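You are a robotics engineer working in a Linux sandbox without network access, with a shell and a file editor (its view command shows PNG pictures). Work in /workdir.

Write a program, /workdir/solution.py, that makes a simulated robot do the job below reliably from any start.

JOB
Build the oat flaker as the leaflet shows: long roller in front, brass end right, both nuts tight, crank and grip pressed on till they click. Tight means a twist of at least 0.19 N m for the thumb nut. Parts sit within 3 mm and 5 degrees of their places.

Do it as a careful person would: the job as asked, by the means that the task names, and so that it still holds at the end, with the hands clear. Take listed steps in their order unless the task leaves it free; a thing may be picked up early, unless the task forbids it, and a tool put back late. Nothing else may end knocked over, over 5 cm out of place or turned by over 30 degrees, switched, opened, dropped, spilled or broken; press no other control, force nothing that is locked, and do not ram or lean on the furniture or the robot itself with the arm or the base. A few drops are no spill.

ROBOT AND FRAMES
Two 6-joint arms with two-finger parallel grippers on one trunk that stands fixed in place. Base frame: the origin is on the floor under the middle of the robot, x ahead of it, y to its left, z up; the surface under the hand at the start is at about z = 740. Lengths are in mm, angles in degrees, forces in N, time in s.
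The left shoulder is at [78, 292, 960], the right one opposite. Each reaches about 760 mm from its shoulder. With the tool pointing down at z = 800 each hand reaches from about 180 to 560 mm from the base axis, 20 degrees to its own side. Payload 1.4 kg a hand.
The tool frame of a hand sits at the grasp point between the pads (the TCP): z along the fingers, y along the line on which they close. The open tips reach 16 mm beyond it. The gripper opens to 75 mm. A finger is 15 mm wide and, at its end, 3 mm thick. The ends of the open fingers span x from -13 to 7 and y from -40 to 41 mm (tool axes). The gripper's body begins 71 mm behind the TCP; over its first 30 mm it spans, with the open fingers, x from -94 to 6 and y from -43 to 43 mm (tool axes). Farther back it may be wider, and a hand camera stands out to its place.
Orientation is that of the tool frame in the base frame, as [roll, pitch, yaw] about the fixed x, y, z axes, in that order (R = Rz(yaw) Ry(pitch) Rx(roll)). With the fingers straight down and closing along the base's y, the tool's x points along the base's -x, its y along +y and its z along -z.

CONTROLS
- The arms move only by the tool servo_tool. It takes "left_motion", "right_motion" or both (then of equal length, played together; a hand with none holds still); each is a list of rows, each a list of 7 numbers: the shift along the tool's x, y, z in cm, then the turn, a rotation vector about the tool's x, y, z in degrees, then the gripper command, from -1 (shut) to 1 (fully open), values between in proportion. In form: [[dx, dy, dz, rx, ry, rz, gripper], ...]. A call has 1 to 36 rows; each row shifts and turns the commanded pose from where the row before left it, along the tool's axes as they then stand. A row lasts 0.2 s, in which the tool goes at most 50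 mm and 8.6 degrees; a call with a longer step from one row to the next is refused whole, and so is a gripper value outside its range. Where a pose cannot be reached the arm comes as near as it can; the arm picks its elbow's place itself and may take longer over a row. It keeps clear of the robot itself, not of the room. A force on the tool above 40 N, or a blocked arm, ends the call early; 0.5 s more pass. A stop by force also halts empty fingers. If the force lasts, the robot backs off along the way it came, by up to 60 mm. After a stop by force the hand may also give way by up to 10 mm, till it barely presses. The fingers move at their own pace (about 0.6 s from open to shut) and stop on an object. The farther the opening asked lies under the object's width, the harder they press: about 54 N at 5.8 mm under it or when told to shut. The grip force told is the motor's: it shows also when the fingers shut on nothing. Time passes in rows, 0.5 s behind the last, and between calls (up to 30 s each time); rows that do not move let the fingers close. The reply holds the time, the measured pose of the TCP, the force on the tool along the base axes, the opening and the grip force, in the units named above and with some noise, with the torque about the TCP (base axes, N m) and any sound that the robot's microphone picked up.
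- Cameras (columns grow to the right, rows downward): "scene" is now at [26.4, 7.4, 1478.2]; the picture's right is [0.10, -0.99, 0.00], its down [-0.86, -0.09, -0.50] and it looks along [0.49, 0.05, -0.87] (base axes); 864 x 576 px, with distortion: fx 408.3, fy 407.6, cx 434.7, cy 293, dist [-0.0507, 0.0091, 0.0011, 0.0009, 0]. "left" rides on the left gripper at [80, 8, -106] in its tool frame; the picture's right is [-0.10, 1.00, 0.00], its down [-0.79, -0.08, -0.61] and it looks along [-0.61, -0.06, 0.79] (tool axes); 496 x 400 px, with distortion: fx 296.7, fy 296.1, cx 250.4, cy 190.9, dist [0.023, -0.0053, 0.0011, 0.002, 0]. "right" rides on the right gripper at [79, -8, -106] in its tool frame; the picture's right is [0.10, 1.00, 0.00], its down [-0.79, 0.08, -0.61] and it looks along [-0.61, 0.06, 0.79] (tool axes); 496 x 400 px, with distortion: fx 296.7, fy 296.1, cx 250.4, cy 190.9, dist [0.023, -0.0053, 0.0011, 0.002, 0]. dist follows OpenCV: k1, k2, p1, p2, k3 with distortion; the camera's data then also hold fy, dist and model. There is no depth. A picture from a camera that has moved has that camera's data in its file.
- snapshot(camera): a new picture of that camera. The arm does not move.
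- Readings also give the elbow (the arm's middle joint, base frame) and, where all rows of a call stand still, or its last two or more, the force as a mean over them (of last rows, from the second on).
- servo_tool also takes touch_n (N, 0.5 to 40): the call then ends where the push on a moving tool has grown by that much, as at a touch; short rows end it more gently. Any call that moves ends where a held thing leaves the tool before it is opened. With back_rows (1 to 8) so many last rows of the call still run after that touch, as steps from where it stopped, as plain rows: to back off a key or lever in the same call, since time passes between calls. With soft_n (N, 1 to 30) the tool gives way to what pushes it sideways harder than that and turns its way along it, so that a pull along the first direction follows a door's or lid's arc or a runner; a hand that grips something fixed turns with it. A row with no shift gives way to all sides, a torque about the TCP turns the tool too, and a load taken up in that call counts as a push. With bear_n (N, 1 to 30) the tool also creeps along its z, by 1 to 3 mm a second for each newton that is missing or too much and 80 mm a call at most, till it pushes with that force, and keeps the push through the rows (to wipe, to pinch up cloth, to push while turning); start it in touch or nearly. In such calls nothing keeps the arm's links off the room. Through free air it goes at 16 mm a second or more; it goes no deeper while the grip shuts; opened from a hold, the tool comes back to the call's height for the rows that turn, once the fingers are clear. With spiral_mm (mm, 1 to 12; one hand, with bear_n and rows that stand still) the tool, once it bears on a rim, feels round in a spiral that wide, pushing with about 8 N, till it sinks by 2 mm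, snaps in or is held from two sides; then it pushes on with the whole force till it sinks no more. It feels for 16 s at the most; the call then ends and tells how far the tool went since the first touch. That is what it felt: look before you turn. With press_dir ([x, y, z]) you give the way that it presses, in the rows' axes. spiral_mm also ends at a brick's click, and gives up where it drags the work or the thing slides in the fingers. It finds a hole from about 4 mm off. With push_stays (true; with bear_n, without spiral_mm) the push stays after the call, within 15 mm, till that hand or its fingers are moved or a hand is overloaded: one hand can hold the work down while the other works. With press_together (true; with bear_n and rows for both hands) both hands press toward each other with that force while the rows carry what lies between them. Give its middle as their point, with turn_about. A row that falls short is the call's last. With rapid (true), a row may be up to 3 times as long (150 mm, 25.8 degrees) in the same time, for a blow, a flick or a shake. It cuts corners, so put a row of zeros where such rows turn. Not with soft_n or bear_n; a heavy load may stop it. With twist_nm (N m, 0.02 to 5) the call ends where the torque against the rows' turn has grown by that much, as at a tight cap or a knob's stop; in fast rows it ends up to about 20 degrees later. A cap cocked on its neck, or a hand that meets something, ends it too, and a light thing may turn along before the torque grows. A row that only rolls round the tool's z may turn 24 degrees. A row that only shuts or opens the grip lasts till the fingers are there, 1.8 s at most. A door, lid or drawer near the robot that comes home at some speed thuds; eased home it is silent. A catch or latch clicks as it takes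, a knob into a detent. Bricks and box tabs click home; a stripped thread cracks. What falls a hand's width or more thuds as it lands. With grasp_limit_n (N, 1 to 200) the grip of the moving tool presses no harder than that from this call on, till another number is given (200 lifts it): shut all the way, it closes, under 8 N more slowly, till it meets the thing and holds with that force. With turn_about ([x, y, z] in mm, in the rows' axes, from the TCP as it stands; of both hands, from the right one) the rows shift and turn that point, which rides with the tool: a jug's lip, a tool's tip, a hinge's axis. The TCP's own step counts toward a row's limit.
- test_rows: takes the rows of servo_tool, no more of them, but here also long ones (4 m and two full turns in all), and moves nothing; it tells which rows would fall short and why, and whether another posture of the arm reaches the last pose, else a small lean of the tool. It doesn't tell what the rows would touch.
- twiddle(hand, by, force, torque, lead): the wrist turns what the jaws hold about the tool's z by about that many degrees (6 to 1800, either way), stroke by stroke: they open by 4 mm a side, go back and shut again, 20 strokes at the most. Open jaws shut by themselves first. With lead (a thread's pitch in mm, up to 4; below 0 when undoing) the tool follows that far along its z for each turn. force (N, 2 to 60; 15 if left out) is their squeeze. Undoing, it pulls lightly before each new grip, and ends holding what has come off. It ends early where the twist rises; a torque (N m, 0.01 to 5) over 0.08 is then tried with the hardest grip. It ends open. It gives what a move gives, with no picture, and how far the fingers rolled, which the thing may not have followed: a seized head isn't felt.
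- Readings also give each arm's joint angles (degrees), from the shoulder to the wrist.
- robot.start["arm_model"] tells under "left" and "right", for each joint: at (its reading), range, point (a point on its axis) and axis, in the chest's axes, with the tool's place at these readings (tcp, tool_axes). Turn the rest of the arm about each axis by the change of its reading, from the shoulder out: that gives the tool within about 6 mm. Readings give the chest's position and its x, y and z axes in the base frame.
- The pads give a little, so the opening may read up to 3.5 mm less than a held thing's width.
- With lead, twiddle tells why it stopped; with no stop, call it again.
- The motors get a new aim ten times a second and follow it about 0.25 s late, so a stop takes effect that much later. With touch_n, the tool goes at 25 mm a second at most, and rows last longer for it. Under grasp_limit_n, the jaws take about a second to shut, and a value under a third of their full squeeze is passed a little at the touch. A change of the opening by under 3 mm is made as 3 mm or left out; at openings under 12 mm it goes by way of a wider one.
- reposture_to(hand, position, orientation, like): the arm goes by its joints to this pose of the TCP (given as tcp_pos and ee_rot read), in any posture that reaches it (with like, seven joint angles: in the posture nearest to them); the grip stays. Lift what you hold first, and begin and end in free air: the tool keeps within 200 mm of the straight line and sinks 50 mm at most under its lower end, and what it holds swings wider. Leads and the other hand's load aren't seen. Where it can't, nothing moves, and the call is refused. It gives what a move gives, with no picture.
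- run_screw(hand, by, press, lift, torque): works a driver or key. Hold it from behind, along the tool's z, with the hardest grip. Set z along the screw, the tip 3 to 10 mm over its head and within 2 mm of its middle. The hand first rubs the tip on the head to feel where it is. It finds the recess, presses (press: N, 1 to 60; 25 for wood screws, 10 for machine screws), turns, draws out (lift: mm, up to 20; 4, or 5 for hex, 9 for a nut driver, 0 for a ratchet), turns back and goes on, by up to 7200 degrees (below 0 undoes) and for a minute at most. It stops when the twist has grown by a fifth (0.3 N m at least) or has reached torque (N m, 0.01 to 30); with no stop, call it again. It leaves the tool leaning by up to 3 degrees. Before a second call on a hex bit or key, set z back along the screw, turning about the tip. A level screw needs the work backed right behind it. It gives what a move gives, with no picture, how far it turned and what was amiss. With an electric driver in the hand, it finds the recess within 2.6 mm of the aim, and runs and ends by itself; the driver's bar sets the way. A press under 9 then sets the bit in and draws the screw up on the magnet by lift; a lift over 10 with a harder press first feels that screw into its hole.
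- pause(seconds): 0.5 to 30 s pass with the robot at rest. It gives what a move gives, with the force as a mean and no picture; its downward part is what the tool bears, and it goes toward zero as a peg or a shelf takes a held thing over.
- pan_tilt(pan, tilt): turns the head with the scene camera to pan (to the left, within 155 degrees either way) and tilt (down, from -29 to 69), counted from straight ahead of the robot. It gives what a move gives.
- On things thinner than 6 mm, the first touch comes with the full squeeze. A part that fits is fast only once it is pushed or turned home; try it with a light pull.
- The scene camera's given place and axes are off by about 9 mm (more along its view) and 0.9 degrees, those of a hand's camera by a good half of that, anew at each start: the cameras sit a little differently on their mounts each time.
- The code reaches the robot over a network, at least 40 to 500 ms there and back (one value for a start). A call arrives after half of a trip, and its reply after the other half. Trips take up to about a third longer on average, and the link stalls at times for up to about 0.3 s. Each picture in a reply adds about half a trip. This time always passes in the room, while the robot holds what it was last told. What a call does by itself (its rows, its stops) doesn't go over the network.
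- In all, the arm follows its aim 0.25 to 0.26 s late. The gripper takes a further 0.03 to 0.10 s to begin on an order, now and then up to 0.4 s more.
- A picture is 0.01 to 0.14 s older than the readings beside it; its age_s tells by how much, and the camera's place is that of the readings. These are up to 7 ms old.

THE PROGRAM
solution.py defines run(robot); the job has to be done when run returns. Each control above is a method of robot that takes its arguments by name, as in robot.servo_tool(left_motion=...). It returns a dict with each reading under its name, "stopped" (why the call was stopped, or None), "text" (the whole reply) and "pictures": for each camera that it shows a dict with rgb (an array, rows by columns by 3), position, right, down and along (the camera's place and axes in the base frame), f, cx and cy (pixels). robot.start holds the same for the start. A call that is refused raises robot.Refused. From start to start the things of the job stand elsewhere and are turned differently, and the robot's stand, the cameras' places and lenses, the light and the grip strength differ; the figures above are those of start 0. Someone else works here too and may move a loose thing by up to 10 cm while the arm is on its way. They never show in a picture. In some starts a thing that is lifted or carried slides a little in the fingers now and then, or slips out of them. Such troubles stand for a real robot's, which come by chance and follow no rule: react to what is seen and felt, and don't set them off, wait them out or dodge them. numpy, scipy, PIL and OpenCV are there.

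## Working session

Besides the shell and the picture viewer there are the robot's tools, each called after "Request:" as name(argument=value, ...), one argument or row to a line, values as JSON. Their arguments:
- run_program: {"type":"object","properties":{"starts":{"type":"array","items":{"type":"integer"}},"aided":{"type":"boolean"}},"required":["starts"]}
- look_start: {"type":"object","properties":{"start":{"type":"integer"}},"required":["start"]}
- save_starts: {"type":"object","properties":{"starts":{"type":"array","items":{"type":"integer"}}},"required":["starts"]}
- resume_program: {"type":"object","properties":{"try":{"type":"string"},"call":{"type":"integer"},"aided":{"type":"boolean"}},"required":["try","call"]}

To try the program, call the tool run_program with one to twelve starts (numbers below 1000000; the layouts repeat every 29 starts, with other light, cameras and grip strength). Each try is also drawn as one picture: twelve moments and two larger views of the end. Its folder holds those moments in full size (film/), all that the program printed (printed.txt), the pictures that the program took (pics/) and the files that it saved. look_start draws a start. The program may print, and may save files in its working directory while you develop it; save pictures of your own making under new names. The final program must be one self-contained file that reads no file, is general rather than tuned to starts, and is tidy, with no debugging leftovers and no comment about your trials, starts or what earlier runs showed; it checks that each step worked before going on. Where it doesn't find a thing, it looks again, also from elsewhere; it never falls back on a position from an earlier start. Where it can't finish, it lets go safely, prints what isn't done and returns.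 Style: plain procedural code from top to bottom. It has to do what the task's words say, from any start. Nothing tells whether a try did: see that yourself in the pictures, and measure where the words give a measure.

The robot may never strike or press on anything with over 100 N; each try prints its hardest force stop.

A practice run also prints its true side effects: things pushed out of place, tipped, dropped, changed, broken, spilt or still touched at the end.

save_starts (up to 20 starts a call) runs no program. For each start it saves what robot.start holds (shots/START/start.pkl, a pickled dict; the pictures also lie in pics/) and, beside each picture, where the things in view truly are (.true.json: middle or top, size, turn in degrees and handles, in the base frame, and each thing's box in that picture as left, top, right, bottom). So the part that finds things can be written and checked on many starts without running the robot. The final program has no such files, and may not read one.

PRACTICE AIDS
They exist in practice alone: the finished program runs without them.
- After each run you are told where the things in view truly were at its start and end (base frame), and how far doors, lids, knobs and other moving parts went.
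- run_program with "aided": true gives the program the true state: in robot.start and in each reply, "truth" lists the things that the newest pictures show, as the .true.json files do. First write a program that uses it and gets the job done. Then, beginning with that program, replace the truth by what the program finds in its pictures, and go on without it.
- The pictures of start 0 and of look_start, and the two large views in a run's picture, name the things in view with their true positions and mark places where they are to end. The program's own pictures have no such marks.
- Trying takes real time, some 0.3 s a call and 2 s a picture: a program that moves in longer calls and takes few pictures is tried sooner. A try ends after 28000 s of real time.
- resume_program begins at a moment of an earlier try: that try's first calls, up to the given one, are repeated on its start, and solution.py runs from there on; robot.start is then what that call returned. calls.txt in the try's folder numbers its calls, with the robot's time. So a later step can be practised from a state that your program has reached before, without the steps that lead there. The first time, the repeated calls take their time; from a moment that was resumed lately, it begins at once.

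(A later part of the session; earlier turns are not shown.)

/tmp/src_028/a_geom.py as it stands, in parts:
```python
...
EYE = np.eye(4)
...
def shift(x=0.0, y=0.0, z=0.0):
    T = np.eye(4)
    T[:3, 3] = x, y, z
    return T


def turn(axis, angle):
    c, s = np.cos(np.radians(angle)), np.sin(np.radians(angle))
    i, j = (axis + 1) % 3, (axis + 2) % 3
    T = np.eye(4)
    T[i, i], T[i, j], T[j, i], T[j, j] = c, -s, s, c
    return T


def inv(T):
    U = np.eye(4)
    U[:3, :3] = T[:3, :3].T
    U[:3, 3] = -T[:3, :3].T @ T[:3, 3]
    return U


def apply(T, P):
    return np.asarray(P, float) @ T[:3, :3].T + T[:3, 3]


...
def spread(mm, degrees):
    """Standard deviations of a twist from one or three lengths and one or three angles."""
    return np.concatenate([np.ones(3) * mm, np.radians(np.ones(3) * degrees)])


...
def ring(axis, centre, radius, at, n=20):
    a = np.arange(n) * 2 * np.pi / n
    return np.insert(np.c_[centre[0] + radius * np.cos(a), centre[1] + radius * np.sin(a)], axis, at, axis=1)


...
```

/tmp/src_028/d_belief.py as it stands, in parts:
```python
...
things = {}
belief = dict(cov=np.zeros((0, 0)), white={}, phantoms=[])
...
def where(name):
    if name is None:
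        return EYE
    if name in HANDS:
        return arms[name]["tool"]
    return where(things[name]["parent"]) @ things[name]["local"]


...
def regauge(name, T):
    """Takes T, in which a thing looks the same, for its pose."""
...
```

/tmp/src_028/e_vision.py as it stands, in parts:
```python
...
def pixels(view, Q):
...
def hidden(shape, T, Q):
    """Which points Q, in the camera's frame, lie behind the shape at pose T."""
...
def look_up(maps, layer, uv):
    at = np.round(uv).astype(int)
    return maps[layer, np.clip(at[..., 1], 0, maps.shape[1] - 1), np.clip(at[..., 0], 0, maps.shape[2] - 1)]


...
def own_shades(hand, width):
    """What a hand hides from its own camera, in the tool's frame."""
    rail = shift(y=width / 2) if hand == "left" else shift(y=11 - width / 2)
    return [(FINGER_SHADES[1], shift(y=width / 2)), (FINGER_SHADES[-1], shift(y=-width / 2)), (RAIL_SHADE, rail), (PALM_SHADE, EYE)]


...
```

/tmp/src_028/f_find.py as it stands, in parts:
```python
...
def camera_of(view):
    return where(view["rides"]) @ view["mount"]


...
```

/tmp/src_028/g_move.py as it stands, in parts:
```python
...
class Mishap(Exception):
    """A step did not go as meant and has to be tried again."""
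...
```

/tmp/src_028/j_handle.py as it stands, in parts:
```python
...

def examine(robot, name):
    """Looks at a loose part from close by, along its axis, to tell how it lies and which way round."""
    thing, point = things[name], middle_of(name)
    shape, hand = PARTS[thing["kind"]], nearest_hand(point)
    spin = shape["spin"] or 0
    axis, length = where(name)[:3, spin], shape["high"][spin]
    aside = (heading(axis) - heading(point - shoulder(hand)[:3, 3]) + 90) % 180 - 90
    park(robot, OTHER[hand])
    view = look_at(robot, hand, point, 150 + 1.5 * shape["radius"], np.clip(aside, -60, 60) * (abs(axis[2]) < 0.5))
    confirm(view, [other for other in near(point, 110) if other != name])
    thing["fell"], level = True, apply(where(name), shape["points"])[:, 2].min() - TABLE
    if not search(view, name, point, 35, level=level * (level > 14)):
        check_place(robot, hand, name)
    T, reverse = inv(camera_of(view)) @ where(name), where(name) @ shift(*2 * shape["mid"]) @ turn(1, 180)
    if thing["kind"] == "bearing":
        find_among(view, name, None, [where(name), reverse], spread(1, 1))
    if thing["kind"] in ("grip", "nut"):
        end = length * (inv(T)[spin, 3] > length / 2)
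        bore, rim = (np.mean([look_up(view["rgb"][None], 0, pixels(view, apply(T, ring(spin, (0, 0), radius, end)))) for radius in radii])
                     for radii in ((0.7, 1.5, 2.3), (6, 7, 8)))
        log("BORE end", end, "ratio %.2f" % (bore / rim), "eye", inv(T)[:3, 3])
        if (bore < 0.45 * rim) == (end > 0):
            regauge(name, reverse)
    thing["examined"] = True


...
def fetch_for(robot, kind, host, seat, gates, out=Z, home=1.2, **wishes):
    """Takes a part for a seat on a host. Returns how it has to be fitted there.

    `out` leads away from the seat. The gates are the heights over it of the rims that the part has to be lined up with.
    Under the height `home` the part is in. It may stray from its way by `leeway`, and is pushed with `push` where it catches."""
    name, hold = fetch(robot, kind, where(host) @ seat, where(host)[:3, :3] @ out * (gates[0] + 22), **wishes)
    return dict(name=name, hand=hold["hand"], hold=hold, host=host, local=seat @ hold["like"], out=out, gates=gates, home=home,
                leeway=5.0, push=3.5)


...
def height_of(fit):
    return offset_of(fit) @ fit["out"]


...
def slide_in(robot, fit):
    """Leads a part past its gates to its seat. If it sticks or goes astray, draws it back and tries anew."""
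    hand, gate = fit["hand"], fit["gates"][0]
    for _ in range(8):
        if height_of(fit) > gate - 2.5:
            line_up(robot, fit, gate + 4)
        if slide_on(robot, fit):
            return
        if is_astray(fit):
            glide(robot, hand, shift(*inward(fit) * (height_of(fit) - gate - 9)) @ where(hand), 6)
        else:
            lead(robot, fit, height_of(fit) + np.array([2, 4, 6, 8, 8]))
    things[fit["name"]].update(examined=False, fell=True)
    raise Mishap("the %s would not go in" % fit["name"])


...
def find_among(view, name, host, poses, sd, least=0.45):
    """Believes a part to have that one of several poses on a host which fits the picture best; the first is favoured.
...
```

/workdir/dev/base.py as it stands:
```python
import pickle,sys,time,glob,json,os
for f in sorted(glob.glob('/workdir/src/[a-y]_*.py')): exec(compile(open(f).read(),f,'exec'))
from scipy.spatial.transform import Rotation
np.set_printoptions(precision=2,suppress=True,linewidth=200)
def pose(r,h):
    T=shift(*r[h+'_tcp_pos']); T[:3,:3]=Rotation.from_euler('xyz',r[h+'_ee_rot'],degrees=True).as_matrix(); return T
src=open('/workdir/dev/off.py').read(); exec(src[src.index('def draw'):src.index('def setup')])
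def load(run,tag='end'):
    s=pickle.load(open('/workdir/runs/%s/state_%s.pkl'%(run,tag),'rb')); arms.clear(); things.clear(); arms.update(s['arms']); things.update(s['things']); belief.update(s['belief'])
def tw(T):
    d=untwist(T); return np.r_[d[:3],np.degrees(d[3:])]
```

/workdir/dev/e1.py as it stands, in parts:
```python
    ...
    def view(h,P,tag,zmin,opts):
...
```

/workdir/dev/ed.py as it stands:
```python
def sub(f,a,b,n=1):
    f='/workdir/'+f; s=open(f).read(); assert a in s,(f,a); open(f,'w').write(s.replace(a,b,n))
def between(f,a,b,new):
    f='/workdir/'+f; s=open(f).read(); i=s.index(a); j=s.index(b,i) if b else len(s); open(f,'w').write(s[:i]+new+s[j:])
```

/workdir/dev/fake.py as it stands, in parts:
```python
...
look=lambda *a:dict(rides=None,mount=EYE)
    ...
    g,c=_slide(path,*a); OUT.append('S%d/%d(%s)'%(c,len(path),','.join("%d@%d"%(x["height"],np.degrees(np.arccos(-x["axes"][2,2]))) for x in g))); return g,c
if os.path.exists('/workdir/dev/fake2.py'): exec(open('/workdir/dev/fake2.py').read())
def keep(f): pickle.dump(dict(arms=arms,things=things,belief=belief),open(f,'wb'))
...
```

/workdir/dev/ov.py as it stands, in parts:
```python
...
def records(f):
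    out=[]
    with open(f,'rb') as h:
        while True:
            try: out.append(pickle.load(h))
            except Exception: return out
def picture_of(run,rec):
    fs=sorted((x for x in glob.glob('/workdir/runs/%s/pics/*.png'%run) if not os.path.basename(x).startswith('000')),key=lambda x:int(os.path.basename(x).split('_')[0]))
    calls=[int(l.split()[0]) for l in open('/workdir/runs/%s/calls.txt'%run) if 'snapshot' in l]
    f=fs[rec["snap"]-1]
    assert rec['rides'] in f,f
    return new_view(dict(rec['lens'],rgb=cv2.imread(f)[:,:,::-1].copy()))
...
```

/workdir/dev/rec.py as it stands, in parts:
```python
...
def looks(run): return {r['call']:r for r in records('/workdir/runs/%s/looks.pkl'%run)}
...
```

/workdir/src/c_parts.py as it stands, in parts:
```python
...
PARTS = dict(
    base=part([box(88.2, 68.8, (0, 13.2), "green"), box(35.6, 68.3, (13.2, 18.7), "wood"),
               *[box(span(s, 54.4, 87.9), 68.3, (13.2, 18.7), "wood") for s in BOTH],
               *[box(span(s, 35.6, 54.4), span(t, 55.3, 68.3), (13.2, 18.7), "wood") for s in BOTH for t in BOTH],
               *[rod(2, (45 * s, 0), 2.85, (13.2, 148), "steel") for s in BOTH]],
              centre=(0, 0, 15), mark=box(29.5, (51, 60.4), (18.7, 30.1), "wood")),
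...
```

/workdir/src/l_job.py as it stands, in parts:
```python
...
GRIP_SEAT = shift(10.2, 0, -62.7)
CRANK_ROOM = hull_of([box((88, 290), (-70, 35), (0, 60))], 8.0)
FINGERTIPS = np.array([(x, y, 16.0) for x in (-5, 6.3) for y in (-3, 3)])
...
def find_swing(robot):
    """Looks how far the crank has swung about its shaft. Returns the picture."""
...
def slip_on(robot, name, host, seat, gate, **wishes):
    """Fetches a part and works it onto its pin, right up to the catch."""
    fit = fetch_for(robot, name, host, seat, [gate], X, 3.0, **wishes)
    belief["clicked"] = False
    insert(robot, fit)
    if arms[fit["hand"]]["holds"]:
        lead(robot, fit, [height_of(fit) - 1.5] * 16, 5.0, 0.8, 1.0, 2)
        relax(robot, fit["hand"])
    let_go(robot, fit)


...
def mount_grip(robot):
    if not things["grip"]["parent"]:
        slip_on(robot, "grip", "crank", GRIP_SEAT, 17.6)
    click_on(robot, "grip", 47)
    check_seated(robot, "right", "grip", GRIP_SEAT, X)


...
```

```bash
cd /workdir && export OMP_NUM_THREADS=1 OPENBLAS_NUM_THREADS=1 && grep -n "def ring" -A6 src/*.py && python3 - <<'E'
exec(open('dev/ed.py').read())
J='src/j_handle.py'
sub(J,'''def examine(robot, name):
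''','''def is_reversed(view, name, plainly=False):
    """Whether the end of a grip or a nut that faces the camera has its bore and is believed to be closed, or the other way round."""
    shape, T = PARTS[things[name]["kind"]], inv(camera_of(view)) @ where(name)
    spin, eye = shape["spin"], inv(T)[:3, 3]
    end = shape["high"][spin] * (eye[spin] > shape["mid"][spin])
    middle, rim = (apply(T, np.vstack([ring(spin, (0, 0), radius, end) for radius in radii])) for radii in ((0.7, 1.5, 2.3), (6, 7, 8)))
    dark, light = (look_up(view["rgb"][None], 0, pixels(view, Q)).mean() for Q in (middle, rim))
    if plainly:
        covered_up = any(hidden(shade, U, middle).any() for shade, U in view["shades"])
        return eye[spin] - end > 0.35 * np.linalg.norm(eye) and dark < 0.25 * rim - 2 and not covered_up
    return (dark < 0.45 * light) == (end > 0)


def examine(robot, name):
''')
sub(J,'dark < 0.25 * rim - 2','dark < 0.25 * light - 2')
between(J,'    T, reverse = inv(camera_of(view)) @ where(name), where(name)','    thing["examined"] = True','''    reverse = where(name) @ shift(*2 * shape["mid"]) @ turn(1, 180)
    if thing["kind"] == "bearing":
        find_among(view, name, None, [where(name), reverse], spread(1, 1))
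    if thing["kind"] in ("grip", "nut") and is_reversed(view, name):
        regauge(name, reverse)
''')
sub(J,'''Under the height `home` the part is in. It may stray from its way by `leeway`, and is pushed with `push` where it catches."""''',
'''Under the height `home` the part is in. It may stray from its way by `leeway`, and is pushed with `push` where it catches.
    `aims` tells for each try how far off the seat it is aimed."""''')
sub(J,'leeway=5.0, push=3.5)','leeway=5.0, push=3.5, aims=np.zeros((8, 3)))')
sub(J,'''    hand, gate = fit["hand"], fit["gates"][0]
    for _ in range(8):
        if height_of(fit) > gate - 2.5:
''','''    hand, gate, seat = fit["hand"], fit["gates"][0], fit["local"]
    for aim in fit["aims"]:
        if height_of(fit) > gate - 2.5:
            fit["local"] = shift(*aim) @ seat
''')
L='src/l_job.py'
sub(L,'''CRANK_ROOM =''','''PIN_AIMS = [0.5 * Z] + [0.5 * Z + 1.5 * turn(0, angle)[:3, 2] for angle in (0, -70, 70, 0, -140, 140, 0)]
CRANK_ROOM =''')
sub(L,'''    fit = fetch_for(robot, name, host, seat, [gate], X, 3.0, **wishes)
    belief["clicked"] = False
''','''    fit = dict(fetch_for(robot, name, host, seat, [gate], X, 3.0, **wishes), aims=PIN_AIMS)
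    if name == "grip" and is_reversed(look(robot, fit["hand"]), name, True):
        things[name]["examined"] = False
        raise Mishap("the grip is held the wrong way round")
    belief["clicked"] = False
''')
sub(L,'''    if not things["grip"]["parent"]:
        slip_on(''','''    if not things["grip"]["parent"]:
        find_swing(robot)
        slip_on(''')
open('dev/fake2.py','a').write('is_reversed=lambda *a:False\n')
E
grep -n "covered" src/*.py | head -5; python3 dev/build.py dev && python3 dev/undef.py; cat dev/all.sh; sed -n 45,70p dev/fake.py
```

```text
src/a_geom.py:120:def ring(axis, centre, radius, at, n=20):
src/a_geom.py-121-    a = np.arange(n) * 2 * np.pi / n
src/a_geom.py-122-    return np.insert(np.c_[centre[0] + radius * np.cos(a), centre[1] + radius * np.sin(a)], axis, at, axis=1)
src/a_geom.py-123-
src/a_geom.py-124-
src/a_geom.py-125-def rod(axis, centre, radius, span, colour=None, n=20):
src/a_geom.py-126-    return solid(np.vstack([ring(axis, centre, radius, at, n) for at in span]), colour, True)
src/e_vision.py:40:    """Of the chosen points, those that are in the picture and not covered."""
src/f_find.py:39:def covered(view, covers):
src/f_find.py:57:        uv = np.round(uv[~look_up(covered(view, covers_for(view)), 0, uv)]).astype(int)
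src/f_find.py:196:    mask = covered(view, view["shades"] if level else covers)
src/j_handle.py:44:        covered_up = any(hidden(shade, U, middle).any() for shade, U in view["shades"])
unused ['_begin', 'after_tight', 'finger_shape', 'mount_bearing', 'os', 'screw_nut']
cd /workdir; export OMP_NUM_THREADS=1 OPENBLAS_NUM_THREADS=1
python3 dev/fake.py $(seq 0 2 28) > /tmp/a.txt 2>&1 & python3 dev/fake.py $(seq 1 2 28) > /tmp/b.txt 2>&1; wait; cat /tmp/a.txt /tmp/b.txt
def find_among(view,name,host,poses,sd,least=0):
    put(name,host,poses[0]@turn(0,4.5 if name=='crank' and 'HS' not in OUT else 0),spread(.3,.3)); return True
_rf=reach_for
def reach_for(robot,name,hold,grasp):
    if name=='base' and things['grip']['parent']: OUT.append('HS'); OUT.append(hold['hand'][0]+str(int(hold['opening'])))
    _rf(robot,name,hold,grasp)
settle=lambda robot,hand,goal,*a,**k: glide(robot,hand,goal)
def insert(robot,fit):
    travel(robot,fit['hand'],tool_over(fit,fit['gates'][0]+22)); glide(robot,fit['hand'],tool_over(fit,5 if things[fit['name']]['kind']=='nut' else 0)); T=where(fit['hand'])
    OUT.append('%s%d'%(fit['hand'][0],np.degrees(np.arccos(min(1,-T[2,2]))))); belief['clicked']=False
_take,_aside,_slide,_so=take,move_aside,plan_slide,set_opening
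W={}
def take(robot,name,hold,out,*a):
    if a: OUT.append('H')
    W[hold['hand']]=grasps_of(PARTS[things[name]['kind']])['width'][hold['g']]; _take(robot,name,hold,out,*a); W.clear()
def set_opening(robot,hand,o,*a):
    _so(robot,hand,o,*a)
    if o==0 and hand in W: arms[hand]['width']=W[hand]
_sd=set_down
def set_down(robot,name,hold): OUT.append('~'+name[:4]+'%d'%grasps_of(PARTS[things[name]['kind']])['fault'][hold['g']]); _sd(robot,name,hold)
def plan_slide(path,*a):
    g,c=_slide(path,*a); OUT.append('S%d/%d(%s)'%(c,len(path),','.join("%d@%d"%(x["height"],np.degrees(np.arccos(-x["axes"][2,2]))) for x in g))); return g,c
if os.path.exists('/workdir/dev/fake2.py'): exec(open('/workdir/dev/fake2.py').read())
def keep(f): pickle.dump(dict(arms=arms,things=things,belief=belief),open(f,'wb'))
def back(s,k):
    S=pickle.load(open('/tmp/fk/%d_%d.pkl'%(s,k),'rb')); arms.clear(); things.clear(); arms.update(S['arms']); things.update(S['things']); belief.update(S['belief'])
```

```bash
cd /workdir && export OMP_NUM_THREADS=1 OPENBLAS_NUM_THREADS=1 && cat > /tmp/bore2.py <<'E'
src=open('/workdir/dev/ov.py').read().split("if __name__")[0]; exec(src)
camera_of=lambda v:EYE
for d in sorted(glob.glob('/workdir/runs/026_start*/looks.pkl')):
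    run=d.split('/')[-2]; out=[]
    for r in records(d):
        if 'grip' in r['things'] and r['things']['grip'][2]==r['rides'] and len(out)<7:
            v=picture_of(run,r); h=r['rides']; v['shades']=[(s,inv(r['mount'])@U) for s,U in own_shades(h,max(21.2,r['width'][h]))]
            things['grip']=dict(kind='grip'); where=lambda n:r['things']['grip'][1]
            out.append('%d:%d%d'%(r['call'],is_reversed(v,'grip'),is_reversed(v,'grip',True)))
    print(run,*out)
E
python3 /tmp/bore2.py; time (F=14 bash dev/all.sh > /tmp/all.out); grep -c . /tmp/all.out; grep -i "FAIL\|Error" /tmp/all.out | head; head -8 /tmp/all.out | cut -c1-220
```

```text
026_start145 747:00 749:00 829:00 831:00 844:00 847:00 850:00
026_start148 62:00 64:00 897:00 899:00 902:00 907:00 910:00
026_start150 75:00 77:00 858:00 860:00 875:00 877:00 880:00
026_start152 58:00 60:00 858:00 860:00 863:00
026_start153 43:11 45:11 847:10 849:10 855:00 857:00 859:10
026_start155 79:11 81:11 917:00 919:00 922:00 924:00 929:00
026_start156 764:00 767:00 784:00 786:00 789:00 791:00
026_start157 771:00 773:00 859:00 861:00 864:00 866:00 868:00
026_start162 45:10 47:10 897:00 899:00 902:00 904:00
026_start165 64:11 66:11 801:11 803:11 928:10 930:10 936:10
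026_start168 62:00 64:00 814:00 816:00 819:00 821:00 823:00
026_start172 58:00 60:00 842:10 844:00 847:00 849:00 851:00
87
crank: clicked home
grip: clicked home
0 19s/11 ~box0 ~grip0 l15 C(a59 w10 at[  5.  13. -18.]) Pl11/0.05 Pr17/0.12 E r45 Pl11/0.05 Pr28/0.31 [300 923/2974] [300 745/3234] r29 r45 l0
crank: clicked home
grip: clicked home
2 11s/5 ~box0 ~grip0 r0 C(a59 w10 at[  5.  12. -18.]) Pl11/0.03 Pr15/0.02 E r30 Pl11/0.03 Pr28/0.38 [360 780/2699] [360 697/2551] r45 r30 ~box0 r0
crank: clicked home
grip: clicked home
real	3m3.347s
user	5m42.850s
sys	0m0.733s
```

```bash
cd /workdir && python3 dev/build.py final && python3 -c "
import ast;s=open('solution.py').read();ast.parse(s);print(len(s.split('\n')))" && grep -n "log(\|open(\|pickle" solution.py | head; cp solution.py /tmp/solution_029.py; rm -rf /tmp/src_029; cp -r src /tmp/src_029; df -h /workdir | tail -1
```

```text
2690
782:    return dict(picture, tone=cv2.GaussianBlur(np.log(picture["rgb"].astype(np.float32) + 30), (0, 0), 0.6))
836:        tone = np.log(cv2.GaussianBlur(view["rgb"].astype(np.float32), (0, 0), 0.6) + 10)
/dev/vda        252G  6.8G   75G   9% /
```

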